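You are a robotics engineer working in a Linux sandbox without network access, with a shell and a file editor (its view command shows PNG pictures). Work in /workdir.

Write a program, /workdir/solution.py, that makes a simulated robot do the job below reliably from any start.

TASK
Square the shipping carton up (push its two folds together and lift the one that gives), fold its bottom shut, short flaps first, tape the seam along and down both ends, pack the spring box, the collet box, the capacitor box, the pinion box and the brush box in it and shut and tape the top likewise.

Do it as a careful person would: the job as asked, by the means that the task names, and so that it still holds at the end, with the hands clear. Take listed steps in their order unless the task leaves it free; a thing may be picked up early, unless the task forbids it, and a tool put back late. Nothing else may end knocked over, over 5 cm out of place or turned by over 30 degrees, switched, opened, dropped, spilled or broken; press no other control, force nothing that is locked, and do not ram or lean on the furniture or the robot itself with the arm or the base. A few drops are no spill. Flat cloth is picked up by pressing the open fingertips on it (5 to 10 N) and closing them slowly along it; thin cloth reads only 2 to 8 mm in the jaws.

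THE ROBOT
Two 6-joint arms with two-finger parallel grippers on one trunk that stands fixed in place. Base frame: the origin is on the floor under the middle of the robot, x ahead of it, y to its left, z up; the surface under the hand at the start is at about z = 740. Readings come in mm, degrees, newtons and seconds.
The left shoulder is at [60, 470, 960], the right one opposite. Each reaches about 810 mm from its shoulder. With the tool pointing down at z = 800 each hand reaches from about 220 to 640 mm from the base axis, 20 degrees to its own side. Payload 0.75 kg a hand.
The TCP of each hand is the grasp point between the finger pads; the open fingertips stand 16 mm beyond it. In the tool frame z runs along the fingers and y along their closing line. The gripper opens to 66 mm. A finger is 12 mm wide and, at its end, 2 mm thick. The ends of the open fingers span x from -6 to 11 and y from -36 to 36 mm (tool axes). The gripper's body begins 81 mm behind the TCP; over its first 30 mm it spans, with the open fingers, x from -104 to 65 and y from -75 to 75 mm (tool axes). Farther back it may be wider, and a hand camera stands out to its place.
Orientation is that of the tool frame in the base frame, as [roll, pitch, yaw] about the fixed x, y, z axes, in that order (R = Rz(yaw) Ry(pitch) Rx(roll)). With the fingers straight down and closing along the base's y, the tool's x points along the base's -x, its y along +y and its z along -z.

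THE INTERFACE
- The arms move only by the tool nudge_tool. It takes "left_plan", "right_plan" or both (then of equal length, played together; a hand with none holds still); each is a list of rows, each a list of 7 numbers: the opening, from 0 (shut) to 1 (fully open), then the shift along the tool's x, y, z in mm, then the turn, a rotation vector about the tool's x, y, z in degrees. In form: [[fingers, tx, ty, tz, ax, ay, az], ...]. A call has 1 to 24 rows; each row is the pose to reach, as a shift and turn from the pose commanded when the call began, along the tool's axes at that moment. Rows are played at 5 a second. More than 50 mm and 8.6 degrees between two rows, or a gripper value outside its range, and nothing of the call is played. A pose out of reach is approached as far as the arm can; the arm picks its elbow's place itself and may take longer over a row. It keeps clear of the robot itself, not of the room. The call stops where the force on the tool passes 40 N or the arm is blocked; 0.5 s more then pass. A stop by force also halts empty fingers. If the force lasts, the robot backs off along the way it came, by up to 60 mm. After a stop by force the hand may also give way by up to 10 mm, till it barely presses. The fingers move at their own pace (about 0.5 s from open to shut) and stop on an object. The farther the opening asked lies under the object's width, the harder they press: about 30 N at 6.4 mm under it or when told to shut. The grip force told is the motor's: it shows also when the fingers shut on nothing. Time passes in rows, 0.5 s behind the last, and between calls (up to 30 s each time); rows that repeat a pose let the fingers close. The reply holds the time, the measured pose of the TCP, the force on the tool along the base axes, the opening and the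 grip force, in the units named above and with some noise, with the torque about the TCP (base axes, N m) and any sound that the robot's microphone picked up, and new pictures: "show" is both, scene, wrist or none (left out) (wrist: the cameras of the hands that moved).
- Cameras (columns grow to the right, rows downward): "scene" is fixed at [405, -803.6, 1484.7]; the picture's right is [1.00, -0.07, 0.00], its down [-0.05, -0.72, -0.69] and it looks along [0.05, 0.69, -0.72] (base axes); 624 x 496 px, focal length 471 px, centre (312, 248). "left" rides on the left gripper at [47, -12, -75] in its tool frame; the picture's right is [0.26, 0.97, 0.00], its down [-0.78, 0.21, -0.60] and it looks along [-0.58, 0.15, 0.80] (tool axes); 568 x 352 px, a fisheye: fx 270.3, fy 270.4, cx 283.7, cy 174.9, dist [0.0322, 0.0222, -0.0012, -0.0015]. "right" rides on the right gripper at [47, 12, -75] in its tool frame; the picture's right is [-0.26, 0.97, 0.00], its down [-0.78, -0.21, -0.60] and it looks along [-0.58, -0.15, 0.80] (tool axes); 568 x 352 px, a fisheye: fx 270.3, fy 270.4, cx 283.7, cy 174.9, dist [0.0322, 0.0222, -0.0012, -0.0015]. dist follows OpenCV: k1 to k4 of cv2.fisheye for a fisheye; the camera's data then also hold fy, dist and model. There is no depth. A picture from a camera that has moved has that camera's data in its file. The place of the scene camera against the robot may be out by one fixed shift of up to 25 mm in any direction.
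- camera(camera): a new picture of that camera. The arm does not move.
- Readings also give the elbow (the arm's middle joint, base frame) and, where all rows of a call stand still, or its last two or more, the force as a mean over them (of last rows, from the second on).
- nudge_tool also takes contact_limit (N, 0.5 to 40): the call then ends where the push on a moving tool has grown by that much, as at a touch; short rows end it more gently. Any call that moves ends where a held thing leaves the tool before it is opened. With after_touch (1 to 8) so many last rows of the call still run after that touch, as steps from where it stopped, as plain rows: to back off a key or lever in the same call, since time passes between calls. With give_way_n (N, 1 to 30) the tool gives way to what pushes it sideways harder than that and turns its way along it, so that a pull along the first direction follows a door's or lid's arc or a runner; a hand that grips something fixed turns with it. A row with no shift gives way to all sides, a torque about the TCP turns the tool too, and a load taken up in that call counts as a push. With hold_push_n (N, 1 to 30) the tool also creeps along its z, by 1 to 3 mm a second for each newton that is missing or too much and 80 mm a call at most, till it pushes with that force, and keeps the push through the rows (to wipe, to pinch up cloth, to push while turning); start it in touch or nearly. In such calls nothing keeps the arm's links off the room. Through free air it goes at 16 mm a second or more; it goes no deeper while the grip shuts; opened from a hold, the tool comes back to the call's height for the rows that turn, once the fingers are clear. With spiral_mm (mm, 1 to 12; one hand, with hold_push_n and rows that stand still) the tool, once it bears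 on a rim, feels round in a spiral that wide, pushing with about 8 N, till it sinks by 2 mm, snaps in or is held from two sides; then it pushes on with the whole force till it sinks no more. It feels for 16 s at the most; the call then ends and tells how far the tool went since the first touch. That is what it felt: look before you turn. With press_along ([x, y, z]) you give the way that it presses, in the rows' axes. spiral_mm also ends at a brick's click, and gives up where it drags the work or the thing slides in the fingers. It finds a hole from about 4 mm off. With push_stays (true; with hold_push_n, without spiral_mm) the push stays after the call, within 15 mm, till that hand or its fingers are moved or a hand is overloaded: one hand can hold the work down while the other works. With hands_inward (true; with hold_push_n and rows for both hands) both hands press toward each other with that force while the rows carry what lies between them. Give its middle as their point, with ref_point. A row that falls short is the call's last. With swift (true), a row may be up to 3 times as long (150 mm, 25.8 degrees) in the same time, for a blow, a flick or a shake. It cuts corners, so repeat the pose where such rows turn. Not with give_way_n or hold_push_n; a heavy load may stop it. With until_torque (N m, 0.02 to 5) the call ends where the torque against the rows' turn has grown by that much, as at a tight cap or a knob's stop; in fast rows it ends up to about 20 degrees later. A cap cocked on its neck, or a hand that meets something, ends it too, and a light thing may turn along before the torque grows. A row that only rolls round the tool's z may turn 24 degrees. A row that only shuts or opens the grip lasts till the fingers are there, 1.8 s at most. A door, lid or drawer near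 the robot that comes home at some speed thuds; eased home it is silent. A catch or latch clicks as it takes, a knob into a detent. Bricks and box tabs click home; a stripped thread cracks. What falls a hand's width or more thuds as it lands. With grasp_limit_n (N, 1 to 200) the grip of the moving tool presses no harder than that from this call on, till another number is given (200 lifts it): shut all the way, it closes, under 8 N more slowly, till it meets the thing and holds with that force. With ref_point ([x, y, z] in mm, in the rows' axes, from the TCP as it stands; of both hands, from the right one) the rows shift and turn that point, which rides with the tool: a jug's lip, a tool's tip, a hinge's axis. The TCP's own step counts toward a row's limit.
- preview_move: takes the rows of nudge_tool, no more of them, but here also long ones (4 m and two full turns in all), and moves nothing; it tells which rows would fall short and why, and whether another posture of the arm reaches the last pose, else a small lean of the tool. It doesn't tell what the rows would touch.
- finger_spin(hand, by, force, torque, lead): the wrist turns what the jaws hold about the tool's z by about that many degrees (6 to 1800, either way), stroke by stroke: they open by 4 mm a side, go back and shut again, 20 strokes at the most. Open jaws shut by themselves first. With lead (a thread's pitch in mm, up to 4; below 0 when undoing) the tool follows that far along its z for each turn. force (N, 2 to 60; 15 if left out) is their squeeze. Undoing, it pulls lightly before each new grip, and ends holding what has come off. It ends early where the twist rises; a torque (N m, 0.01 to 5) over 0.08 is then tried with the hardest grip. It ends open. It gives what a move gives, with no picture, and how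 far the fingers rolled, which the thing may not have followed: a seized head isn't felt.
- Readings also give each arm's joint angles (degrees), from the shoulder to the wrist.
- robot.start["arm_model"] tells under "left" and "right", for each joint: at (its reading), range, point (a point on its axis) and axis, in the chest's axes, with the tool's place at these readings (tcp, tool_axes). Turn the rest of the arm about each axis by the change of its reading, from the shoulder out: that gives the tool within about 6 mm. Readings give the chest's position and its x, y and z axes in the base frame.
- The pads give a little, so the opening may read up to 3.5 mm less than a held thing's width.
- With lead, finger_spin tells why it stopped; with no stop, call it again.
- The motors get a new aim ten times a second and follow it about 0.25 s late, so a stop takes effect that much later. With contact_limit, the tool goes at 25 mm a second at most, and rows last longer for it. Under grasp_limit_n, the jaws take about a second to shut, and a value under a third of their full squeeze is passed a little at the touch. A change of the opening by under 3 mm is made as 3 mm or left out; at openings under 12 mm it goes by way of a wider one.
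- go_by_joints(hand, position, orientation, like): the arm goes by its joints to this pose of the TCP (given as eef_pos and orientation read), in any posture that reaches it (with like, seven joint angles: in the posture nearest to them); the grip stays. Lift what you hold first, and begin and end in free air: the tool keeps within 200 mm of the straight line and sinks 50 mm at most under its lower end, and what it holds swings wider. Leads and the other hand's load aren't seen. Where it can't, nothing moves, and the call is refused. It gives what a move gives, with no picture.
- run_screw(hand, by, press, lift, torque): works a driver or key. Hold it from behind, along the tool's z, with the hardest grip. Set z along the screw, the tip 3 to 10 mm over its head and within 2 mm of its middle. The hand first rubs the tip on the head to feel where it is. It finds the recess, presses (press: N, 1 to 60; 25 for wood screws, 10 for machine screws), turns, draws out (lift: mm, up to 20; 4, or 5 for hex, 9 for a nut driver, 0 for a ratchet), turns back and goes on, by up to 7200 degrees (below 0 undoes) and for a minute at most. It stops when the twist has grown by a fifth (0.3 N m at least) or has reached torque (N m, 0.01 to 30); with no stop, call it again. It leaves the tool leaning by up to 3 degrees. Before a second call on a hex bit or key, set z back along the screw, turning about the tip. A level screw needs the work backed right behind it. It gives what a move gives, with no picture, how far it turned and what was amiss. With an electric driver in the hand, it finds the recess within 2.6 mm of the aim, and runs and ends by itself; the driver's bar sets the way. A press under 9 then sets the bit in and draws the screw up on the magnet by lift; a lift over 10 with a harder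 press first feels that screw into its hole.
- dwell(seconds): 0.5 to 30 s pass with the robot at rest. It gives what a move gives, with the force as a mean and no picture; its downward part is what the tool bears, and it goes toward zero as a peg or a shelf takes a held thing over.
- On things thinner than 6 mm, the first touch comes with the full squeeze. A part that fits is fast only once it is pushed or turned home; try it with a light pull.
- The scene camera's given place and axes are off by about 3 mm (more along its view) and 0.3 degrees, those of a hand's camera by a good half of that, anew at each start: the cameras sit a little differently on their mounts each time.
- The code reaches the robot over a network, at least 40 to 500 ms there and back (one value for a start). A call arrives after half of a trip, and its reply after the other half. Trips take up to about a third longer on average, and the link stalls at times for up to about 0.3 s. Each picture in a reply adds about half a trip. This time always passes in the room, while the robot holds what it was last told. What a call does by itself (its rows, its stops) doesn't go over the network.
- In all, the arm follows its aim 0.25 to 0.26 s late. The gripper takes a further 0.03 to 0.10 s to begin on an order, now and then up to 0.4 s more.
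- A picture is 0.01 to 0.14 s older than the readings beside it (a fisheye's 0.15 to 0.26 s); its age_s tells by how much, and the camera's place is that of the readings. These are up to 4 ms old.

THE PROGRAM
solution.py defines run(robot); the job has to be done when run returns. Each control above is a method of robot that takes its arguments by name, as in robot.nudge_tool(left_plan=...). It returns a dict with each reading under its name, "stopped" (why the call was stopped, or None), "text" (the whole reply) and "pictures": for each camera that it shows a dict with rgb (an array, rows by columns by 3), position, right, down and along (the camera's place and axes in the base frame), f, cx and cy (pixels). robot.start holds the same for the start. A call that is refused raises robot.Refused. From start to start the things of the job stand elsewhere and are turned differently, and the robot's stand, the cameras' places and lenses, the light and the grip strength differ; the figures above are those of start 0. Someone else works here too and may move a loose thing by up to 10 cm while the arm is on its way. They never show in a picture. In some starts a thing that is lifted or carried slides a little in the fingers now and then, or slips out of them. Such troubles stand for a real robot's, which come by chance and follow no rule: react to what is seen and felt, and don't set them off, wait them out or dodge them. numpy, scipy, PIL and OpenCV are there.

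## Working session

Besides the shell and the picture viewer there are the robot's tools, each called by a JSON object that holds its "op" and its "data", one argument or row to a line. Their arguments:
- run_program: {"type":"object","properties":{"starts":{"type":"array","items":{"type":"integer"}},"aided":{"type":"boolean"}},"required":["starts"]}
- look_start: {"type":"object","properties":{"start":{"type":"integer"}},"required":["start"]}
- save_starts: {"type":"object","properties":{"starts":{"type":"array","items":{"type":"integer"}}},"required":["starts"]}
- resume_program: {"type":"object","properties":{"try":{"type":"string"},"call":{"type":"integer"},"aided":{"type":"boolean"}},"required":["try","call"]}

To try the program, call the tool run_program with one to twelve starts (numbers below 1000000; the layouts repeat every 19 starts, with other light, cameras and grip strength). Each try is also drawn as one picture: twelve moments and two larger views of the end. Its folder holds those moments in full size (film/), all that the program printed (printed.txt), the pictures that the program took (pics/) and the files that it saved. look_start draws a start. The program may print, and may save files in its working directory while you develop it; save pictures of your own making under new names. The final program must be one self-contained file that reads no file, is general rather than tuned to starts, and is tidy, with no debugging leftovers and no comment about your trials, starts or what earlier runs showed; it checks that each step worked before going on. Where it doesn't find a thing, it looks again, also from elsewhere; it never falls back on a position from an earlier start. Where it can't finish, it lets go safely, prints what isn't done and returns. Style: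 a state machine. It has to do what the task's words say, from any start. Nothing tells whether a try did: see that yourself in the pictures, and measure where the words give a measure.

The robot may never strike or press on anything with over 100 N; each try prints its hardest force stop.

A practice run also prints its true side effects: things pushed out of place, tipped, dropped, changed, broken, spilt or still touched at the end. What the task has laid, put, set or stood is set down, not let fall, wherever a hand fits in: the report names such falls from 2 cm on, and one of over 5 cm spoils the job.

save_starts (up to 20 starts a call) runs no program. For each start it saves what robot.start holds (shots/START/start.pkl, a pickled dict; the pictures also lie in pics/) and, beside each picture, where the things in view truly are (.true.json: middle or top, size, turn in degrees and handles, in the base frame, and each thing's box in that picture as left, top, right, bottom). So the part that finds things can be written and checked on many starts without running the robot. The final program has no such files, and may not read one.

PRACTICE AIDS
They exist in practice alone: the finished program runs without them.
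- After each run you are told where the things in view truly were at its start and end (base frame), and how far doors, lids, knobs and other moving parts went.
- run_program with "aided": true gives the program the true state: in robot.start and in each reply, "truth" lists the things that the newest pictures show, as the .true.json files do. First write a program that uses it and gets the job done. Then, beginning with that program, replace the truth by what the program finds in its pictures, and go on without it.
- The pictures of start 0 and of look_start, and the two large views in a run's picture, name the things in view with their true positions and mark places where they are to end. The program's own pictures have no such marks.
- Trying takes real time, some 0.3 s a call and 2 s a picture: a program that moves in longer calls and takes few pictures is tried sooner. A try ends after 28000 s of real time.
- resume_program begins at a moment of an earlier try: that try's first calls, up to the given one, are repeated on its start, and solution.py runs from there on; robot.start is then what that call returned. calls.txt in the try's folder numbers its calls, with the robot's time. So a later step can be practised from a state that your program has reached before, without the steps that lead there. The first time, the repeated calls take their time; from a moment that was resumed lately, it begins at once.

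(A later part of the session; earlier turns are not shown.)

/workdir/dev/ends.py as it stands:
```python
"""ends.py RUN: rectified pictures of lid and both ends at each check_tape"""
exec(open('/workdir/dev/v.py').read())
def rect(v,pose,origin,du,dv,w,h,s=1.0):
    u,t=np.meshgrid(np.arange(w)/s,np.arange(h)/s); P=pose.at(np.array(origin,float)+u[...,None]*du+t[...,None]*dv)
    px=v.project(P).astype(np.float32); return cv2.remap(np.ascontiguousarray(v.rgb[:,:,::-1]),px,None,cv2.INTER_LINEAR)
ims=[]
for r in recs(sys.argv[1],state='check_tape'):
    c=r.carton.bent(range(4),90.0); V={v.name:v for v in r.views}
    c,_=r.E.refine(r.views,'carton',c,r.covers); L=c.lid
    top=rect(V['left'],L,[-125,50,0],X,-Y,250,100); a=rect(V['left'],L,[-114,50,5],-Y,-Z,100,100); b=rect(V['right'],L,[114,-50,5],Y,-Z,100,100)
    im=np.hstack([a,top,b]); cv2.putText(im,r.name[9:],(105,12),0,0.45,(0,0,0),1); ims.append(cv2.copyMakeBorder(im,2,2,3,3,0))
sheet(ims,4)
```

View /tmp/m.png

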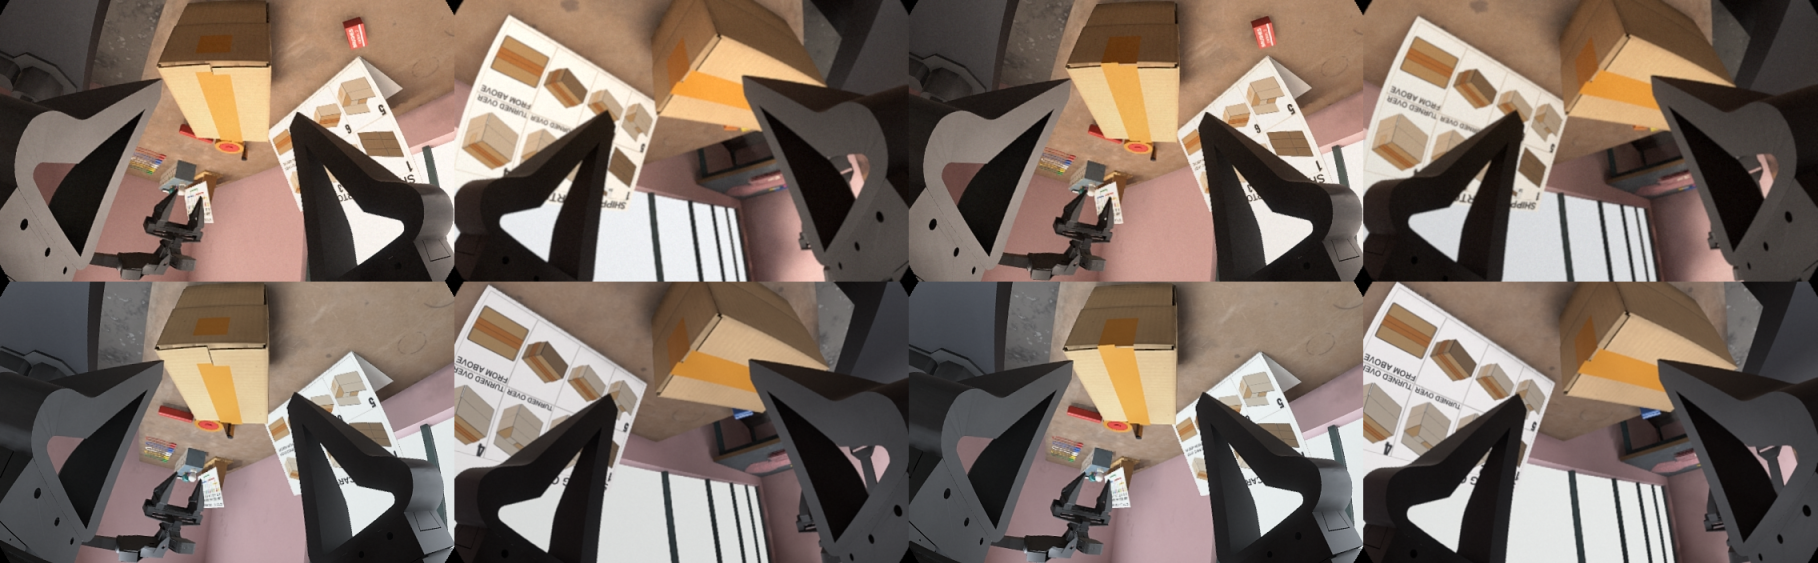

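```bash
cd /workdir; grep -n -A88 "    def tape(self" src/40_job.py | cut -c1-135; grep -l "" runs/1[01]*/log.txt runs/120*/log.txt | wc -l; grep -H "snap" runs/1[01]*/log.txt runs/120*/log.txt runs/09*/log.txt | grep -v " cut " | cut -c1-190
```

```text
967:    def tape(self):
968-        """Rolls one strip up the far end, along the seam and down the near end, while the left hand holds the flaps."""
969-        rig, left, right, lid = self.rig, self.left, self.right, self.carton.lid
970-        end, self.seam_shift = Carton.LENGTH / 2 + Carton.BOARD, np.zeros(3)
971-        way = [self.roller(*goal) for goal in (([end + 40, 0, 75], 8), ([end + 30, 0, -55], 8), ([0, 0, 12], 12),
972-                                               ([-end, 0, 12], 12), ([-end - 30, 0, -55], 55))]
973-        rig.begin(right, {0: [goal.pose for goal in way]})
974-        self.peer(left, lid.at([-210, -10, 165]), right.pose.at(right.contact / 2))
975-        hold, share = self.eyes.held_gun(self.eyes.views("scene", "left"), self.gun_hold, self.carton.blocks())
976-        if share >= self.eyes.FAINT - 0.1:
977-            self.hold_gun(hold)
978-        if self.gun_hold.angle_to(Gun.grip(34)) > 16:
979-            self.put_gun()
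980-            raise Setback("the tape gun has not tipped against the hand")
981-        press = leaning(lid.at([-65, 0, 0]), lid.R @ heading(150), 45)
982-        edges = [self.carton.flap(flap).at([0, 0, Carton.FLAP]) for flap in (Carton.LEFT, Carton.RIGHT)]
983-        astride = press + (lid.local(edges)[:, 1].mean() - 5) * lid.R[:, 1]
984-        rig.begin(left, {0: [astride + 95 * Z, press]}, 1.0)
985-        self.confirm(left)
986-        self.expect(self.carton.bent(range(4), 90.0))
987-        self.fresh_tape = True
988-        rig.move({left: astride + 62 * Z}, step=12)
989-        rig.settle([left])
990-        self.hold_lid([Goal(astride + 35 * Z, push=-7 * Z), press], 20)
991-        shut, share = self.eyes.refine(self.eyes.views("scene"), "carton", self.guesses[0], self.covers())
992-        if share >= self.eyes.FAINT:
993-            self.carton = self.carton.moved(shut.pose)
994-            self.expect(shut)
995-        self.stroke([end, 0, -49], [end, 0, -18], X, 8, overrun=24)
996-        rig.move({right: self.roller([end + 25, 0, 32], 10)}, step=12)
997-        self.stroke([end - 20, 0, 0], [5, 0, 0], Z, 12)
998-        aside = leaning(self.carton.lid.at([-10, 56, 0]), lid.R @ heading(135), 45)
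999-        self.hold_lid([press + 25 * Z, Goal(aside + 25 * Z, 0.0), aside], 20)
1000-        self.stroke([20, 0, 0], [18 - end, 0, 0], Z, 12, overrun=20)
1001-        rig.move({right: self.roller([-end - 38, 0, 32], 55)}, step=12, sweep=4)
1002-        self.stroke([-end, -2, -18], [-end, -2, -38], -X, 55, overrun=5)
1003-        self.seam_shift = np.zeros(3)
1004-        rig.move({right: [self.roller([-end - 50, 0, 25], 50), self.roller([-end - 90, 0, 70], 30)]}, step=12)
1005-        self.note("cut")
1006-        rig.move({left: aside + 100 * Z})
1007-        self.done()
1008-
1009-    def put_gun(self):
1010-        """Lays the tape gun down where it was found."""
1011-        rig, arm = self.rig, self.right
1012-        down = self.gun_home.pose @ Gun.grip(72)
1013-        self.park(self.left)
1014-        rig.begin(arm, {0: [down + 190 * Z, down]})
1015-        rig.move({arm: down + 3 * Z}, step=8)
1016-        self.note("down")
1017-        self.hold_gun(None)
1018-        self.gun = self.gun_home
1019-        rig.move({arm: down}, step=5)
1020-        rig.jaws({arm: 0.8})
1021-        rig.move({arm: down.back(110)}, step=15)
1022-        self.spot_gun(self.gun_home)
1023-
1024-    def check_tape(self):
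1025-        """Looks whether the tape runs all along the seam and down both ends; if not, from lower down too, as it may glare."""
1026-        shut, views, self.fresh_tape = self.carton.bent(range(4), 90.0), [], False
1027-        for left, right in (([-300, 90, 200], [225, -160, 165]), ([-270, 130, 130], [215, -170, 100])):
1028-            self.peer(self.left, shut.lid.at(left), shut.lid.at([-80, 0, 0]))
1029-            self.peer(self.right, shut.lid.at(right), shut.lid.at([95, 0, 0]))
1030-            views += self.eyes.views("scene", "left", "right")
1031-            if self.eyes.tape_is_whole(views, shut, 50 if self.tries["check_tape"] < 3 else 30):
1032-                self.carton, self.taped = shut, self.taped + 1
1033-                return self.tries.clear()
1034-        self.expect()
1035-        raise Setback("the tape is not whole")
1036-
1037-    def note(self, what):
1038-        pass
1039-
1040-
1041-def run(robot):
1042-    Job(robot).run()
90
runs/101_start1/log.txt:#375 ('land', -32) l[3 4 6]o0 r[ 22 -16   6]o22  roller[-62 -15  13] lean58 hold[-47 -25  -3] s34 snap
runs/101_start1/log.txt:#497 ('land', -32) l[4 3 6]o0 r[ 22 -16   4]o22  roller[-62  -9  13] lean58 hold[-44 -25  -6] s35 snap
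runs/101_start1/log.txt:#593 ('land', -33) l[3 4 5]o0 r[ 22 -16   3]o22  roller[-61  -8  11] lean58 hold[-45 -26  -6] s34 snap
runs/101_start11/log.txt:#756 rolled l[-7 -1  5]o66 r[ 0 -2 -2]o23  roller[127  -4 -20] lean14 hold[-40 -18  -6] s31 snap, rip, rip
runs/101_start11/log.txt:#790 overrun l[2 2 5]o0 r[-3  0 -2]o23  roller[-125   -6  -53] lean50 hold[-43 -21  -6] s31 snap, rip
runs/101_start16/log.txt:#807 rolled l[-9 -1  1]o66 r[ 0 -2 -3]o23  roller[128  -5 -21] lean14 hold[-42 -15  -4] s31 snap, rip, rip
runs/101_start24/log.txt:#787 rolled l[-9  1  6]o66 r[ 1 -1 -3]o23  roller[125   5 -24] lean13 hold[-45 -18  -8] s33 snap, rip
runs/101_start24/log.txt:#820 overrun l[2 3 7]o0 r[-3 -2 -1]o23 C[ 444 -163  790] y-45 t0 w92 b90/90/90/90 roller[-125    4  -55] lean50 hold[-47 -20  -6] s31 snap, rip
runs/101_start32/log.txt:#373 down r[ 3 -3  7]o22 C[ 472 -215  864] y-44 t0 w88 b90/90/90/90 roller[ 413  -86 -147] lean85 hold[-52 -14  -9] s68 snap
runs/101_start34/log.txt:#1239 down r[ 5 -5 13]o22 C[ 450 -172  790] y-44 t0 w92 b90/90/90/90 roller[556 -46 -71] lean84 hold[-41 -19  -8] s66 snap
runs/101_start34/log.txt:#1429 ('pressed', array([9., 0., 0.])) l[1 3 3]o0 r[ 23 -16   2]o22  roller[-86  -5  13] lean56 hold[-37 -27   3] s30 snap
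runs/101_start36/log.txt:#772 rolled l[-8  0  3]o66 r[ 0 -2 -5]o23  roller[128   2 -21] lean14 hold[-45 -18  -6] s28 snap, rip
runs/103_start1/log.txt:#776 rolled l[-4  2  6]o66 r[ 1 -3 -4]o23  roller[126   6 -22] lean14 hold[-46 -18 -11] s35 snap, rip
runs/103_start19/log.txt:#853 down r[ 4 -4  8]o22 C[ 451 -156  790] y-40 t0 w90 b88/51/89/40 roller[ 545 -172  -72] lean85 hold[-57 -22 -11] s67 snap
runs/103_start19/log.txt:#935 rolled l[-6 -1  7]o66 r[ 0 -2 -6]o23  roller[127  -6 -25] lean14 hold[-43 -17  -3] s34 snap, rip
runs/103_start25/log.txt:#852 down r[ 5 -1  7]o22 C[ 452 -147  790] y-42 t0 w92 b88/53/88/38 roller[403 -43 -73] lean85 hold[-60 -22 -10] s67 snap
runs/103_start25/log.txt:#931 ('land', -8) l[-8  0  2]o66 r[-2  3 -5]o23  roller[126   3 -51] lean12 hold[-49 -14  -1] s34 snap, rip
runs/103_start25/log.txt:#932 ('land', 0) l[-8  0  2]o66 r[ 1 -2 -4]o23  roller[125   4 -51] lean13 hold[-49 -14  -1] s33 snap, rip
runs/103_start25/log.txt:#966 rolled l[2 3 1]o0 r[-4 -1 -2]o23 C[ 455 -151  790] y-42 t0 w92 b90/90/90/90 roller[-125    2  -55] lean51 hold[-50 -12   0] s33 rip, snap, rip
runs/103_start28/log.txt:#759 ('land', -11) l[-2  4  6]o66 r[-5  3 -4]o22 C[ 441 -153  790] y-36 t0 w91 b90/90/90/90 roller[127   1 -51] lean9 hold[-44 -19  -5] s33 rip, snap, rip, snap, rip
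runs/103_start28/log.txt:#760 ('land', -8) l[-2  4  6]o66 r[-4  1 -3]o23  roller[127   0 -50] lean12 hold[-44 -19  -5] s33 snap, rip, snap, rip
runs/103_start28/log.txt:#761 ('land', -1) l[-2  4  6]o66 r[ 0 -4 -2]o23  roller[126   0 -50] lean12 hold[-45 -20  -5] s33 snap, rip
runs/103_start28/log.txt:#792 rolled l[2 3 6]o0 r[-3 -1 -3]o23 C[ 444 -155  790] y-36 t0 w91 b90/90/90/90 roller[-125    5  -51] lean50 hold[-49 -22  -5] s32 rip, snap, rip
runs/103_start31/log.txt:#889 near l[-3  1  6]o66 r[ 5 -9 -2]o22 C[ 444 -166  790] y-44 t0 w93 b90/90/90/90 roller[128 -14 -43] lean10 hold[-27 -17 -10] s36 rip snap
runs/103_start31/log.txt:#930 overrun l[1 3 6]o0 r[-3 -1  1]o23  roller[-126    1  -53] lean51 hold[-33 -16 -12] s36 snap, rip
runs/103_start33/log.txt:#822 rolled l[2 3 2]o0 r[-3  0  0]o23 C[ 447 -163  790] y-45 t0 w92 b90/90/90/90 roller[-125    4  -51] lean49 hold[-51 -17  -8] s31 rip, snap, rip
runs/103_start34/log.txt:#881 overrun l[1 3 3]o0 r[-3 -1 -1]o23  roller[-124    3  -52] lean51 hold[-46 -25   0] s31 snap, rip
runs/103_start4/log.txt:#778 rolled l[-2  3  6]o66 r[ 0 -2 -3]o23  roller[126   1 -21] lean14 hold[-45 -16  -6] s33 snap, rip, rip
runs/103_start4/log.txt:#809 rolled l[3 1 7]o0 r[-3  0 -2]o23 C[ 445 -163  790] y-43 t0 w92 b90/90/90/90 roller[-125   -3  -53] lean50 hold[-46 -16  -7] s33 rip, snap, rip
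runs/109_start21/log.txt:#806 rolled l[-2  1  4]o0 r[-3  0 -1]o23 C[ 455 -160  790] y-45 t0 w91 b91/90/91/90 roller[-125   -8  -52] lean51 hold[-48 -16  -6] s34 rip, snap, rip
runs/109_start22/log.txt:#886 overrun l[0 3 4]o0 r[-4 -1 -1]o23  roller[-125   -6  -55] lean51 hold[-43 -16  -7] s35 snap, rip
runs/109_start26/log.txt:#797 ('land', 0) l[-8 -4  8]o66 r[ 2 -2 -3]o23  roller[127  -3 -51] lean13 hold[-44 -17  -7] s34 snap, rip
runs/109_start26/log.txt:#831 overrun l[1 3 8]o0 r[-4 -1 -3]o23 C[ 444 -162  790] y-42 t0 w92 b90/90/90/90 roller[-125   -7  -56] lean50 hold[-45 -20  -8] s33 snap, rip
runs/109_start27/log.txt:#758 rolled l[-12  -2   2]o66 r[ 1 -2 -3]o23  roller[127   0 -23] lean14 hold[-45 -18  -6] s31 snap, rip
runs/109_start27/log.txt:#789 overrun l[-1  3  3]o0 r[-2 -1  1]o23 C[ 447 -159  790] y-43 t0 w92 b90/90/90/90 roller[-126    1  -54] lean49 hold[-47 -18  -7] s29 snap, rip
runs/109_start29/log.txt:#783 rolled l[2 2 4]o0 r[-3  0 -1]o23  roller[-124   -2  -50] lean51 hold[-48 -21  -9] s35 rip, snap, rip
runs/109_start37/log.txt:#854 rolled l[2 4 8]o0 r[-3 -1 -1]o23  roller[-126    7  -56] lean50 hold[-50 -24  -3] s31 rip, snap, rip
runs/109_start43/log.txt:#802 rolled l[-10  -2   2]o66 r[ 0 -3 -3]o23  roller[126  -1 -24] lean13 hold[-50 -20  -8] s32 snap, rip
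runs/109_start43/log.txt:#831 rolled l[0 4 3]o0 r[-3 -1 -1]o23  roller[-126   -1  -52] lean49 hold[-54 -20 -12] s31 rip, snap, rip
runs/111_start57/log.txt:#838 rolled l[-11  -3   3]o66 r[ 0 -2 -4]o23  roller[127  -1 -21] lean13 hold[-38 -19  -5] s35 snap, rip
runs/111_start57/log.txt:#869 overrun l[-1  2  3]o0 r[-3 -1 -1]o23  roller[-126    4  -52] lean51 hold[-41 -24   1] s33 snap, rip
runs/111_start58/log.txt:#849 rolled l[-11  -4   4]o66 r[-1  0 -5]o23  roller[127  -3 -23] lean14 hold[-51 -19 -13] s38 snap, rip
runs/111_start58/log.txt:#879 rolled l[2 4 4]o0 r[-3  0 -3]o23  roller[-124   -5  -51] lean50 hold[-50 -20 -14] s37 rip, snap, rip
runs/111_start61/log.txt:#790 rolled l[-13  -4   5]o66 r[ 1 -2 -4]o23  roller[127   0 -22] lean14 hold[-47 -17  -6] s32 snap, rip
runs/111_start61/log.txt:#822 overrun l[1 1 6]o0 r[-3 -1  2]o23  roller[-124    2  -52] lean51 hold[-48 -17  -3] s31 snap, rip
runs/111_start63/log.txt:#809 ('land', -16) l[-14  -5   2]o66 r[-5  9 -5]o22  roller[127   8 -52] lean11 hold[-49 -15 -12] s35 rip, snap, rip
runs/111_start63/log.txt:#811 ('land', -2) l[-14  -5   2]o66 r[ 1  0 -3]o24  roller[127   6 -49] lean15 hold[-50 -15 -11] s36 snap, rip
runs/111_start63/log.txt:#843 rolled l[2 1 3]o0 r[-3  0  0]o24  roller[-126  -15  -55] lean50 hold[-51 -12 -12] s39 rip, snap, rip
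runs/111_start66/log.txt:#769 rolled l[-9 -4  7]o66 r[ 0 -1 -4]o24  roller[126   3 -24] lean14 hold[-49 -15  -5] s34 snap, rip
runs/111_start66/log.txt:#801 rolled l[2 0 7]o0 r[-2  0  0]o23  roller[-124    0  -51] lean50 hold[-50 -13  -5] s33 rip, snap, rip
runs/111_start68/log.txt:#781 rolled l[-9 -2  3]o66 r[ 1 -2 -4]o23  roller[128  -1 -22] lean14 hold[-46 -18  -4] s34 snap, rip
runs/111_start68/log.txt:#810 rolled l[1 3 3]o0 r[-4  0 -2]o23  roller[-125   -6  -51] lean50 hold[-50 -22  -7] s34 rip, snap, rip
runs/111_start69/log.txt:#843 overrun l[2 3 5]o0 r[-3  0  0]o23  roller[-125    2  -54] lean51 hold[-46 -15  -6] s27 snap, rip
runs/111_start70/log.txt:#823 overrun l[1 2 4]o0 r[-3  0  0]o23 C[ 453 -155  790] y-44 t0 w91 b90/90/90/90 roller[-127    3  -55] lean51 hold[-43 -16   1] s35 snap, rip
runs/111_start71/log.txt:#771 ('land', -12) l[-12  -2   2]o65 r[-5  5 -4]o22  roller[127   8 -52] lean10 hold[-45 -17  -2] s32 rip, snap, rip
runs/111_start71/log.txt:#775 rolled l[-12  -2   2]o66 r[ 0 -3 -5]o23 C[ 459 -152  790] y-46 t0 w91 b90/90/90/90 roller[126   5 -21] lean14 hold[-45 -17  -3] s31 snap, rip
runs/111_start71/log.txt:#810 overrun l[0 2 2]o0 r[-3  0  1]o23  roller[-126    6  -52] lean51 hold[-48 -20   2] s31 snap, rip
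runs/111_start72/log.txt:#733 ('land', -13) l[-9 -2  3]o66 r[-6  6 -4]o22 C[ 446 -163  790] y-43 t0 w92 b90/90/90/90 roller[128   0 -52] lean11 hold[-40 -19  -4] s32 rip, snap, rip
runs/111_start72/log.txt:#736 rolled l[-9 -2  3]o66 r[ 0 -2 -3]o23  roller[126  -1 -20] lean13 hold[-40 -20  -3] s32 snap, rip, rip
runs/111_start72/log.txt:#767 overrun l[1 3 3]o0 r[-3 -1 -1]o23 C[ 448 -165  790] y-43 t0 w92 b90/90/90/90 roller[-125   -5  -54] lean50 hold[-45 -24  -2] s32 snap, rip
runs/111_start73/log.txt:#808 rolled l[-7  1  0]o66 r[ 1 -3 -2]o23  roller[127  -2 -21] lean14 hold[-46 -16  -6] s32 snap, rip
runs/111_start73/log.txt:#837 rolled l[0 1 1]o0 r[-4 -1 -2]o23  roller[-125   -5  -55] lean50 hold[-51 -14  -9] s31 rip, snap, rip
runs/111_start74/log.txt:#737 ('land', 0) l[-8 -2  5]o66 r[ 2 -1 -4]o23  roller[127   5 -50] lean13 hold[-43 -19  -7] s33 snap, rip
runs/111_start74/log.txt:#772 overrun l[2 2 7]o0 r[-3 -1  1]o23  roller[-125   -6  -54] lean49 hold[-44 -21  -7] s34 snap, rip
runs/112_start101/log.txt:#806 rolled l[-12  -3   3]o66 r[ 0 -3 -6]o23  roller[126   2 -24] lean14 hold[-43 -17  -9] s32 snap, rip
runs/112_start101/log.txt:#835 overrun l[2 2 4]o0 r[-2  0  0]o23  roller[-126    3  -52] lean51 hold[-44 -19  -8] s31 snap, rip
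runs/112_start104/log.txt:#815 rolled l[-6  0  4]o66 r[ 1 -3 -5]o23  roller[127   1 -21] lean14 hold[-52 -17 -10] s34 snap, rip
runs/112_start104/log.txt:#844 rolled l[2 3 4]o0 r[-3 -1 -1]o23  roller[-124    4  -54] lean51 hold[-56 -14  -8] s33 rip, snap, rip
runs/112_start78/log.txt:#751 ('land', -7) l[-9  0  0]o66 r[-2  2 -3]o22  roller[126   2 -50] lean12 hold[-43 -16  -6] s33 snap, rip, snap, rip
runs/112_start78/log.txt:#785 rolled l[-1  3 -1]o0 r[-4 -1 -1]o23 C[ 453 -156  790] y-45 t0 w92 b90/90/90/90 roller[-127   -4  -52] lean51 hold[-46 -16  -7] s33 rip, snap, rip
runs/112_start81/log.txt:#769 rolled l[-9 -1  5]o66 r[ 0 -3 -4]o23  roller[128  -4 -23] lean14 hold[-47 -18  -8] s34 snap, rip
runs/112_start81/log.txt:#801 overrun l[2 3 6]o0 r[-3  0  0]o23  roller[-126   -3  -55] lean50 hold[-48 -18  -6] s33 snap, rip
runs/112_start83/log.txt:#769 rolled l[-9 -2  5]o66 r[ 1 -1 -2]o23  roller[126   1 -19] lean14 hold[-44 -18  -9] s34 snap, rip, snap, rip, snap, rip, rip
runs/112_start83/log.txt:#801 overrun l[2 0 6]o0 r[-4  0 -1]o23  roller[-125   -4  -54] lean50 hold[-46 -21  -6] s34 snap, rip
runs/112_start84/log.txt:#801 rolled l[-12  -3   6]o66 r[ 0  0 -4]o24  roller[126  -3 -25] lean14 hold[-40 -17  -6] s33 snap, rip
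runs/112_start84/log.txt:#832 overrun l[2 2 7]o0 r[-3 -1 -1]o23  roller[-126   -2  -52] lean50 hold[-42 -21  -3] s33 snap, rip
< truncated lines 154-161 >
...og.txt:#785 rolled l[-9 -1  7]o66 r[ 0 -2 -4]o23  roller[126   0 -21] lean13 hold[-52 -19 -10] s35 snap, rip, rip
runs/113_start105/log.txt:#816 rolled l[2 1 8]o0 r[-3 -1 -2]o23  roller[-125   -2  -54] lean49 hold[-51 -16 -10] s35 rip, snap, rip
runs/113_start106/log.txt:#760 ('land', -8) l[-6  1  1]o66 r[-3  5 -3]o22  roller[127  -5 -51] lean11 hold[-45 -18  -2] s31 rip, snap, rip
runs/113_start106/log.txt:#764 rolled l[-7  1  1]o66 r[ 1 -1 -3]o23  roller[128  -3 -20] lean14 hold[-46 -18  -1] s30 snap, rip, rip
runs/113_start106/log.txt:#794 overrun l[0 2 1]o0 r[-4 -1  0]o23 C[ 448 -160  790] y-45 t0 w92 b90/90/90/90 roller[-125    1  -53] lean51 hold[-49 -21   0] s29 snap, rip
runs/113_start107/log.txt:#752 ('land', -1) l[-11  -3   6]o66 r[ 1 -2 -3]o23  roller[126  -4 -50] lean14 hold[-44 -20  -5] s35 snap, rip
runs/113_start107/log.txt:#783 overrun l[0 2 6]o0 r[-3  0 -1]o24 C[ 447 -165  790] y-41 t0 w91 b90/90/90/90 roller[-125  -11  -54] lean51 hold[-49 -20  -3] s36 snap, rip
runs/113_start108/log.txt:#818 rolled l[-8 -1  5]o66 r[-1 -2 -4]o23  roller[127  -3 -22] lean14 hold[-50 -15 -11] s36 snap, rip
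runs/113_start108/log.txt:#848 rolled l[-1  2  6]o0 r[-4  0 -1]o23  roller[-125   -6  -53] lean51 hold[-50 -12 -12] s37 rip, snap, rip
runs/113_start109/log.txt:#754 rolled l[-10  -1   2]o66 r[ 0 -3 -5]o23  roller[127  -3 -26] lean13 hold[-46 -15 -10] s35 snap, rip
runs/113_start109/log.txt:#786 rolled l[1 2 2]o0 r[-3 -1  1]o23  roller[-125    6  -53] lean49 hold[-52 -15 -10] s32 rip, snap, rip
runs/113_start110/log.txt:#768 ('land', -12) l[-10  -1   2]o66 r[-5  6 -4]o22  roller[127   1 -51] lean11 hold[-41 -17  -7] s32 rip, snap, rip
runs/113_start110/log.txt:#770 ('land', 0) l[-10  -1   2]o66 r[ 1 -1 -4]o23  roller[127   3 -50] lean14 hold[-41 -17  -6] s32 snap, rip
runs/113_start110/log.txt:#804 overrun l[2 4 2]o0 r[-4 -1 -2]o23  roller[-125    5  -55] lean51 hold[-44 -20   0] s32 snap, rip
runs/113_start111/log.txt:#775 rolled l[-10  -2   3]o66 r[ 0 -3 -4]o23  roller[127  -1 -21] lean14 hold[-46 -17  -8] s34 snap, rip
runs/113_start111/log.txt:#806 rolled l[1 1 3]o0 r[-5  0  0]o23  roller[-125   -5  -52] lean51 hold[-50 -14  -9] s34 rip, snap, rip
runs/113_start112/log.txt:#800 rolled l[1 1 4]o0 r[-4 -1 -2]o23  roller[-126   -4  -51] lean50 hold[-46 -19  -8] s35 rip, snap, rip
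runs/113_start113/log.txt:#764 ('land', -12) l[-15  -6   2]o66 r[-3  7 -3]o22  roller[126   2 -52] lean10 hold[-45 -16 -10] s34 rip, snap, rip
runs/113_start113/log.txt:#766 ('land', 0) l[-15  -6   2]o66 r[ 2 -2 -1]o23  roller[128  -2 -50] lean14 hold[-46 -16 -10] s34 snap, rip
runs/113_start113/log.txt:#800 overrun l[1 2 3]o0 r[-3  0  4]o23  roller[-124   -3  -51] lean51 hold[-46 -16  -9] s33 snap, rip
runs/113_start115/log.txt:#854 overrun l[1 3 5]o0 r[-2 -1  2]o23  roller[-126   -3  -53] lean50 hold[-44 -22  -7] s34 snap, rip
runs/113_start116/log.txt:#800 rolled l[0 2 2]o0 r[-3  0 -1]o23 C[ 449 -157  790] y-39 t0 w91 b90/90/90/90 roller[-125   -2  -50] lean51 hold[-54 -19   1] s28 rip, snap, rip
runs/113_start119/log.txt:#791 rolled l[-10  -2   5]o66 r[ 2 -2 -4]o23  roller[126   3 -24] lean13 hold[-46 -18 -10] s34 snap, rip
runs/113_start119/log.txt:#825 overrun l[2 3 6]o0 r[-3  0  4]o23  roller[-125   -1  -50] lean50 hold[-49 -18 -10] s34 snap, rip
runs/120_start1014/log.txt:#789 ('land', -4) l[-8 -2  7]o66 r[ 0  0 -4]o23  roller[127   5 -51] lean14 hold[-46 -17  -8] s34 rip, snap, rip
runs/120_start1014/log.txt:#821 overrun l[1 3 7]o0 r[-3 -1 -1]o23  roller[-124   -2  -54] lean50 hold[-48 -19  -6] s34 snap, rip
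runs/120_start1018/log.txt:#317 ('land', 0) l[2 2 5]o0 r[ 1 -3  0]o22  roller[28  3 11] lean12 hold[-52 -19  -7] s34 snap, rip
runs/120_start1018/log.txt:#797 rolled l[-6  0  4]o66 r[ 0 -3 -4]o23  roller[126  -8 -21] lean14 hold[-47 -19  -7] s34 snap, rip, rip
runs/120_start1018/log.txt:#829 overrun l[1 3 4]o0 r[-3  0 -2]o23  roller[-125   -3  -56] lean51 hold[-49 -19  -9] s32 snap, rip
runs/120_start20003/log.txt:#786 ('land', -14) l[-7 -1  6]o66 r[-5  6 -5]o22  roller[125   5 -52] lean10 hold[-41 -17  -7] s32 rip, snap, rip
runs/120_start20003/log.txt:#787 ('land', -6) l[-7 -1  6]o66 r[-1  1 -3]o23  roller[127   3 -50] lean13 hold[-41 -17  -7] s33 snap, rip
runs/120_start20003/log.txt:#820 overrun l[2 0 7]o0 r[-2 -1 -1]o23  roller[-126   -3  -55] lean49 hold[-43 -21  -6] s34 snap, rip
runs/120_start2001/log.txt:#789 rolled l[-11  -2   4]o66 r[ 0 -3 -5]o23  roller[127  -2 -23] lean13 hold[-47 -18  -7] s33 snap, rip
runs/120_start2001/log.txt:#818 rolled l[1 2 4]o0 r[-3 -1  0]o23  roller[-126   -3  -52] lean50 hold[-49 -16  -9] s32 rip, snap, rip
runs/120_start2002/log.txt:#774 rolled l[-12  -2   3]o66 r[ 0 -1 -4]o23  roller[125   1 -21] lean13 hold[-46 -19  -5] s35 snap, rip
runs/120_start2002/log.txt:#805 overrun l[0 2 4]o0 r[-3 -1 -1]o23  roller[-125   -3  -54] lean51 hold[-48 -21  -3] s34 snap, rip
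runs/120_start2003/log.txt:#769 rolled l[2 1 6]o0 r[-3  0 -1]o23  roller[-125   -3  -50] lean51 hold[-46 -19  -6] s34 rip, snap, rip
runs/120_start2004/log.txt:#886 rolled l[-12  -2   2]o66 r[ 0 -2 -3]o23  roller[127   0 -22] lean14 hold[-40 -20  -6] s31 snap, rip
runs/120_start2004/log.txt:#918 overrun l[0 2 1]o0 r[-3 -1 -1]o23  roller[-124   -1  -53] lean51 hold[-45 -22  -4] s31 snap, rip
runs/120_start2005/log.txt:#312 ('land', -10) l[-1  2  5]o0 r[ 6 -4  2]o23 C[ 445 -157  864] y-45 t0 w87 b90/90/90/90 roller[-128  -10  -25] lean49 hold[-42 -24 -11] s33 snap, rip
runs/120_start2005/log.txt:#900 rolled l[-9 -2  4]o65 r[ 0 -3 -5]o23  roller[125  -6 -23] lean14 hold[-42 -19  -9] s34 snap, rip
runs/120_start2005/log.txt:#933 overrun l[1 3 5]o0 r[-2 -1  2]o23  roller[-126   -3  -51] lean49 hold[-42 -22 -11] s33 snap, rip
runs/120_start2006/log.txt:#747 rolled l[-11  -4   3]o66 r[ 1 -2 -4]o23  roller[128  -3 -21] lean14 hold[-44 -16  -6] s34 snap, rip, rip
runs/120_start2006/log.txt:#778 rolled l[0 2 3]o0 r[-3 -1 -1]o23 C[ 442 -168  790] y-41 t0 w92 b90/90/90/90 roller[-126   -2  -51] lean50 hold[-43 -18  -4] s33 rip, snap, rip
runs/120_start2007/log.txt:#845 ('land', 0) l[-8 -1  2]o65 r[ 2 -1 -3]o23  roller[128   4 -50] lean14 hold[-49 -18  -1] s32 snap, rip
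runs/120_start2007/log.txt:#876 overrun l[0 2 2]o0 r[-3  0 -1]o23  roller[-126    4  -56] lean51 hold[-52 -19   1] s31 snap, rip
runs/120_start2008/log.txt:#320 ('land', -9) l[-1  0  8]o0 r[ 7 -2 -3]o23  roller[-127   -6  -33] lean50 hold[-55 -18  -9] s30 snap, rip
runs/120_start2008/log.txt:#909 rolled l[-9 -3  6]o66 r[-2 -3 -4]o23  roller[128 -10 -23] lean14 hold[-44 -17  -8] s33 snap, rip
runs/120_start2008/log.txt:#939 rolled l[3 1 7]o0 r[-3  0 -1]o23  roller[-125   -9  -52] lean49 hold[-46 -18 -10] s33 rip, snap, rip
runs/120_start2009/log.txt:#786 rolled l[-5  0  4]o66 r[ 1 -4 -5]o23  roller[126   2 -22] lean13 hold[-49 -16  -9] s35 snap, rip
runs/120_start2009/log.txt:#816 rolled l[0 2 4]o0 r[-3 -1  0]o23  roller[-126    0  -52] lean50 hold[-49 -15  -9] s35 rip, snap, rip
runs/096_start10/log.txt:#251 corner l[1 1 8]o0 r[ 4 -6  9]o24 C[ 463 -155  864] y-49 t0 w88 b90/90/90/90 roller[-120  -12    5] lean44 hold[-47 -23 -17] s41 rip, snap rip, rip
runs/096_start6/log.txt:#329 corner l[2 2 6]o0 r[ 3 -2  1]o25 C[ 443 -152  864] y-47 t0 w88 b90/90/90/90 roller[-128   -1   -5] lean42 hold[-51 -23  -6] s76 rip, snap rip
runs/096_start6/log.txt:#413 rolled l[1 1 6]o0 r[-3  4 17]o25 C[ 447 -152  864] y-47 t0 w88 b90/90/90/90 roller[-126   -6  -33] lean44 hold[-49 -23  -7] s77 snap
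runs/096_start6/log.txt:#421 pressed l[1 1 6]o0 r[ 8 -6  2]o26 C[ 474 -179  864] y-39 t0 w88 b90/90/90/90 roller[-131   -6  -28] lean39 hold[-49 -23  -7] s80 rip snap
runs/096_start6/log.txt:#432 pressed l[1 1 6]o0 r[ 0  0 10]o27 C[ 491 -195  864] y-35 t0 w88 b90/90/90/90 roller[-136   -3  -25] lean31 hold[-50 -24  -7] s88 rip, snap rip rip snap
runs/096_start6/log.txt:#937 down l[2 2 4]o14 r[ 2 -1  2]o22 C[ 430 -178  790] y-39 t0 w91 b90/90/90/90 roller[384 -41 -66] lean92 hold[-45 -16  -8] s73 snap
runs/096_start8/log.txt:#294 rolled l[2 1 6]o0 r[ 22 -18  17]o22  roller[45  4 11] lean66 hold[-46 -20  -9] s32 snap, rip, rip
runs/096_start8/log.txt:#306 corner l[2 1 6]o0 r[ 15 -17 -10]o22 C[ 458 -141  864] y-42 t0 w89 b90/90/90/90 roller[167  -9  19] lean61 hold[-48 -19  -8] s31 rip rip rip rip snap, rip snap
runs/096_start8/log.txt:#394 pressed l[1 2 6]o0 r[ 26 -24   4]o22  roller[54 -9 14] lean61 hold[-46 -19  -8] s34 snap
runs/096_start8/log.txt:#407 corner l[1 3 6]o0 r[ 13 -19  -8]o22 C[ 466 -150  864] y-41 t0 w89 b90/90/90/90 roller[213 -11  24] lean62 hold[-46 -19  -8] s32 rip rip rip rip snap
runs/096_start9/log.txt:#881 rolled l[0 2 3]o0 r[-3 -1 -1]o22 C[ 442 -168  790] y-42 t0 w91 b90/90/90/90 roller[-125    2  -54] lean47 hold[-52 -15  -7] s29 rip, snap, rip
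runs/096_start9/log.txt:#888 corner l[1 2 3]o0 r[0 1 2]o23 C[ 443 -168  790] y-42 t0 w91 b90/90/90/90 roller[-126    4   -4] lean46 hold[-52 -16  -7] s30 snap, rip rip
runs/099_start13/log.txt:#315 down r[ 5 -3  9]o22 C[ 442 -139  864] y-53 t0 w88 b90/55/88/90 roller[ 501  -44 -146] lean83 hold[-53 -14  -8] s68 rip snap
runs/099_start13/log.txt:#397 down r[ 4 -4  9]o22 C[ 418 -114  865] y-52 t0 w88 b90/90/90/90 roller[ 534  -50 -147] lean82 hold[-48 -14  -9] s67 rip rip rip snap
runs/099_start13/log.txt:#509 down r[ 4 -4  8]o22 C[ 443 -165  864] y-43 t0 w88 b90/90/90/90 roller[ 465 -116 -149] lean84 hold[-48 -14  -9] s67 rip rip snap
runs/099_start13/log.txt:#601 down r[ 2 -2  7]o22 C[ 446 -169  864] y-41 t0 w88 b90/90/90/90 roller[ 461 -123 -146] lean86 hold[-54 -14  -9] s69 rip rip snap
runs/099_start13/log.txt:#694 down r[ 4 -4  8]o22 C[ 453 -180  864] y-38 t0 w88 b90/90/90/90 roller[ 438 -149 -149] lean84 hold[-49 -14  -8] s67 rip rip snap
runs/099_start14/log.txt:#300 down r[ 6 -1  8]o22 C[ 452 -169  864] y-40 t0 w88 b90/90/90/90 roller[ 366  -56 -146] lean83 hold[-49 -17  -9] s68 rip rip snap
runs/099_start14/log.txt:#393 down r[ 6 -2  8]o22 C[ 459 -178  864] y-38 t0 w88 b90/90/90/90 roller[ 353  -67 -148] lean82 hold[-52 -17  -9] s67 rip rip snap
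runs/099_start14/log.txt:#489 down r[ 6 -3  8]o22 C[ 469 -191  864] y-34 t0 w88 b90/90/90/90 roller[ 332  -88 -146] lean84 hold[-51 -17  -9] s68 rip rip snap
runs/099_start14/log.txt:#598 down r[ 5 -3  8]o22 C[ 449 -170  864] y-41 t0 w88 b90/90/90/90 roller[ 368  -48 -146] lean84 hold[-49 -17  -8] s69 rip rip snap
runs/099_start14/log.txt:#691 down r[ 6 -3  9]o22 C[ 458 -181  864] y-38 t0 w88 b90/90/90/90 roller[ 354  -60 -147] lean82 hold[-52 -17  -9] s67 rip rip snap
runs/099_start15/log.txt:#272 down r[ 6 -4 11]o22 C[ 468 -165  864] y-40 t0 w87 b90/56/91/90 roller[ 552  -73 -145] lean86 hold[-55 -18  -5] s68 rip rip snap
runs/099_start15/log.txt:#371 down r[ 6 -3 11]o22 C[ 470 -171  864] y-39 t0 w88 b90/90/90/90 roller[ 548  -73 -147] lean84 hold[-59 -18 -10] s66 rip rip snap
runs/099_start15/log.txt:#462 down r[ 6 -3 10]o22 C[ 474 -177  864] y-37 t0 w88 b90/90/90/90 roller[ 535  -91 -147] lean86 hold[-56 -18  -7] s67 rip rip snap
runs/099_start15/log.txt:#568 down r[ 6 -2 10]o22 C[ 443 -163  865] y-43 t0 w88 b90/90/90/90 roller[ 576  -24 -145] lean86 hold[-59 -18  -6] s68 rip, rip snap
runs/099_start15/log.txt:#661 down r[ 7 -4 12]o22 C[ 448 -171  864] y-41 t0 w88 b90/90/90/90 roller[ 565  -44 -146] lean84 hold[-53 -18  -9] s66 rip rip snap
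runs/099_start17/log.txt:#291 down r[ 2 -4  5]o22 C[ 467 -144  864] y-49 t0 w88 b90/55/90/90 roller[ 447  -47 -145] lean82 hold[-53 -17 -10] s69 rip snap
runs/099_start17/log.txt:#385 down r[ 6 -4  7]o22 C[ 471 -153  864] y-47 t0 w88 b90/90/90/90 roller[ 437  -54 -149] lean81 hold[-52 -17  -7] s68 rip snap
runs/099_start17/log.txt:#473 down r[ 6 -5  8]o22 C[ 474 -161  864] y-45 t0 w88 b90/90/90/90 roller[ 429  -71 -146] lean82 hold[-53 -17  -8] s68 rip rip snap
runs/099_start17/log.txt:#564 down r[ 6 -5  8]o22 C[ 478 -169  864] y-43 t0 w88 b90/90/90/90 roller[ 419  -76 -147] lean80 hold[-56 -17 -12] s66 rip rip snap
runs/099_start17/log.txt:#667 down r[ 6 -4  7]o22 C[ 447 -168  864] y-41 t0 w88 b90/90/90/90 roller[ 438  -72 -146] lean84 hold[-51 -17  -7] s68 rip rip snap
runs/099_start2/log.txt:#350 down r[ 6 -5  7]o22 C[ 452 -170  864] y-39 t0 w87 b90/90/89/90 roller[ 421  -96 -147] lean83 hold[-56 -17 -12] s67 rip rip rip snap
runs/099_start2/log.txt:#440 down r[ 5 -5  7]o22 C[ 460 -182  864] y-35 t0 w87 b90/90/90/90 roller[ 398 -118 -149] lean85 hold[-53 -17  -7] s68 rip rip snap
runs/099_start2/log.txt:#529 down r[ 5 -4  8]o22 C[ 472 -195  864] y-31 t0 w88 b90/90/90/90 roller[ 374 -143 -147] lean86 hold[-55 -17  -7] s68 rip rip rip snap
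runs/099_start2/log.txt:#983 ('pressed', array([-23.,   0.,   0.])) l[-9  1 -1]o66 r[ 1 -1 -4]o23 C[ 446 -155  790] y-45 t0 w92 b90/90/90/90 roller[125   2 -51] lean14 hold[-48 -15 -11] s34 
runs/099_start2/log.txt:#1027 down r[ 4 -4  7]o22 C[ 448 -157  790] y-45 t0 w92 b90/90/89/90 roller[438 -57 -72] lean83 hold[-52 -17 -10] s68 rip rip snap
runs/099_start2/log.txt:#1076 ('pressed', array([-19.,   0.,   0.])) l[-6  4 -1]o66 r[ 2 -3 -4]o23  roller[128   3 -51] lean14 hold[-49 -16 -10] s32 rip, snap, rip
runs/099_start2/log.txt:#1077 rolled l[-6  4 -1]o66 r[ 1 -3 -3]o23  roller[127   2 -19] lean14 hold[-49 -15 -10] s32 snap, rip, rip
runs/099_start2/log.txt:#1122 down r[ 5 -4  8]o22 C[ 450 -163  790] y-45 t0 w92 b90/90/90/90 roller[434 -55 -72] lean83 hold[-53 -17  -8] s67 rip rip snap
runs/099_start2/log.txt:#1171 rolled l[-5  3 -1]o66 r[ 0 -3 -4]o23  roller[128   2 -21] lean14 hold[-51 -15  -7] s26 snap, rip, rip
runs/099_start3/log.txt:#271 down r[ 5 -3  8]o22 C[ 457 -169  865] y-41 t0 w88 b90/56/90/56 roller[ 479 -191 -148] lean84 hold[-48 -18  -7] s67 rip rip snap
runs/099_start3/log.txt:#382 down r[ 6 -4  8]o22 C[ 463 -178  865] y-39 t0 w88 b90/90/90/90 roller[ 462 -208 -148] lean85 hold[-46 -18  -6] s68 rip rip snap
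runs/099_start3/log.txt:#474 down r[ 6 -5  8]o22 C[ 467 -182  864] y-39 t0 w88 b90/90/90/90 roller[ 452 -214 -147] lean85 hold[-45 -19  -7] s68 rip rip snap
runs/099_start3/log.txt:#1030 ('pressed', array([-22.,   0.,   0.])) l[-8  0  3]o66 r[ 2 -1 -4]o23  roller[126  -4 -51] lean14 hold[-50 -15 -11] s32 rip, snap, rip snap, rip
runs/099_start7/log.txt:#358 down r[ 4 -3  7]o22 C[ 450 -168  865] y-41 t0 w87 b90/55/89/49 roller[ 519 -184 -146] lean86 hold[-53 -19  -9] s68 rip rip snap
runs/099_start7/log.txt:#449 down r[ 5 -4  8]o22 C[ 465 -186  865] y-36 t0 w87 b90/90/90/90 roller[ 484 -222 -147] lean85 hold[-60 -19 -10] s67 rip rip rip snap
runs/099_start7/log.txt:#539 down r[ 5 -4  9]o22 C[ 475 -196  864] y-33 t0 w88 b90/90/90/90 roller[ 457 -244 -146] lean84 hold[-58 -19 -12] s66 rip rip snap
runs/099_start7/log.txt:#981 ('pressed', array([-17.,   0.,   0.])) l[-8 -1  4]o66 r[ 2 -1 -3]o23 C[ 446 -155  790] y-45 t0 w93 b90/90/90/90 roller[125   2 -51] lean12 hold[-52 -18  -6] s26 
runs/099_start8/log.txt:#795 rolled l[-8  1  4]o66 r[ 0 -2 -2]o23  roller[125   3 -20] lean14 hold[-45 -17 -10] s33 snap, rip, rip
```

```bash
cd /workdir; sed -n 905,966p src/40_job.py | cut -c1-135; python dev/ends.py 120_ >/dev/null 2>&1
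```

```text
            raise Setback("the fingers have missed the tape gun's handle")
        self.hold_gun(Gun.grip(34))
        rig.move({arm: hand + 190 * Z}, step=10)
        rig.jaws({arm: 0.0}, grasp_limit_n=200)

    def roller(self, place, lean, push=NO_PUSH):
        """The goal that brings the gun's roller to a place in the lid's frame."""
        lid = self.carton.lid
        attitude = lid.R @ axes(-Y, X * sin(lean) - Z * cos(lean))
        gun = Pose(lid.at(place + self.seam_shift) - attitude @ Gun.ROLLER, attitude)
        return Goal(gun @ self.gun_hold, 0.0, lid.R @ push)

    def land(self, place, normal, lean, force):
        """Sets the roller on a face with a force, and notes where the face is felt."""
        rig, arm = self.rig, self.right
        rig.move({arm: self.roller(place + 20 * normal, lean)}, step=12)
        rig.settle([arm])
        rig.move({arm: self.roller(place + 3 * normal, lean)}, step=5)
        self.note("near")
        for _ in range(4):
            rig.move({arm: self.roller(place, lean, -force * normal)}, step=5)
            short = (arm.pose.at(arm.contact) - arm.target.at(arm.contact)) @ self.carton.lid.R @ normal
            self.seam_shift += short * normal
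            self.note(("land", round(short)))
            if abs(self.seam_shift @ normal) > 36:
                raise Setback("the roller does not meet the carton")
            if abs(short) < 2.5:
                return

    def stroke(self, start, end, normal, lean, overrun=0):
        """Rolls tape on between two places on a face; where the tape is not heard to run, it tries beside that."""
        rig, arm = self.rig, self.right
        places = np.linspace(start, end, int(norm(np.subtract(end, start)) / 40) + 2) + Gun.ROLLER_RADIUS * normal
        onward, done, middle = unit(places[1] - places[0]), 0, self.seam_shift[1]
        self.seam_shift[0] = 0
        for aside, force in ((0, 7), (0, 9), (14, 8), (-14, 8)):
            self.seam_shift[1], done = middle + aside, max(done - 1, 0)
            self.land(places[done], normal, lean, force)
            self.note(("pressed", self.seam_shift.round()))
            for place in places[done + 1:]:
                rips = rig.rips
                rig.move({arm: self.roller(place, lean, onward - force * normal)}, step=5)
                self.note("rolled")
                if rig.rips == rips:
                    break
                done += 1
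            else:
                place = place + overrun * onward
                rig.move({arm: self.roller(place, lean, onward - force * normal)}, step=5)
                self.note("overrun")
            rig.move({arm: self.roller(place + 20 * normal, lean)}, step=8)
            if done == len(places) - 1:
                return
        raise Setback("the tape does not take")

    def hold_lid(self, way, force):
        """Presses the long flaps flat with the left hand."""
        self.rig.move({self.left: way[:-1] + [Goal(way[-1], push=-force * Z)]}, step=9)
        self.note("held")
        if abs(self.left.pose.p[2] - way[-1].p[2] - 5) > 15:
            raise Setback("the flaps do not lie flat under the hand")
```

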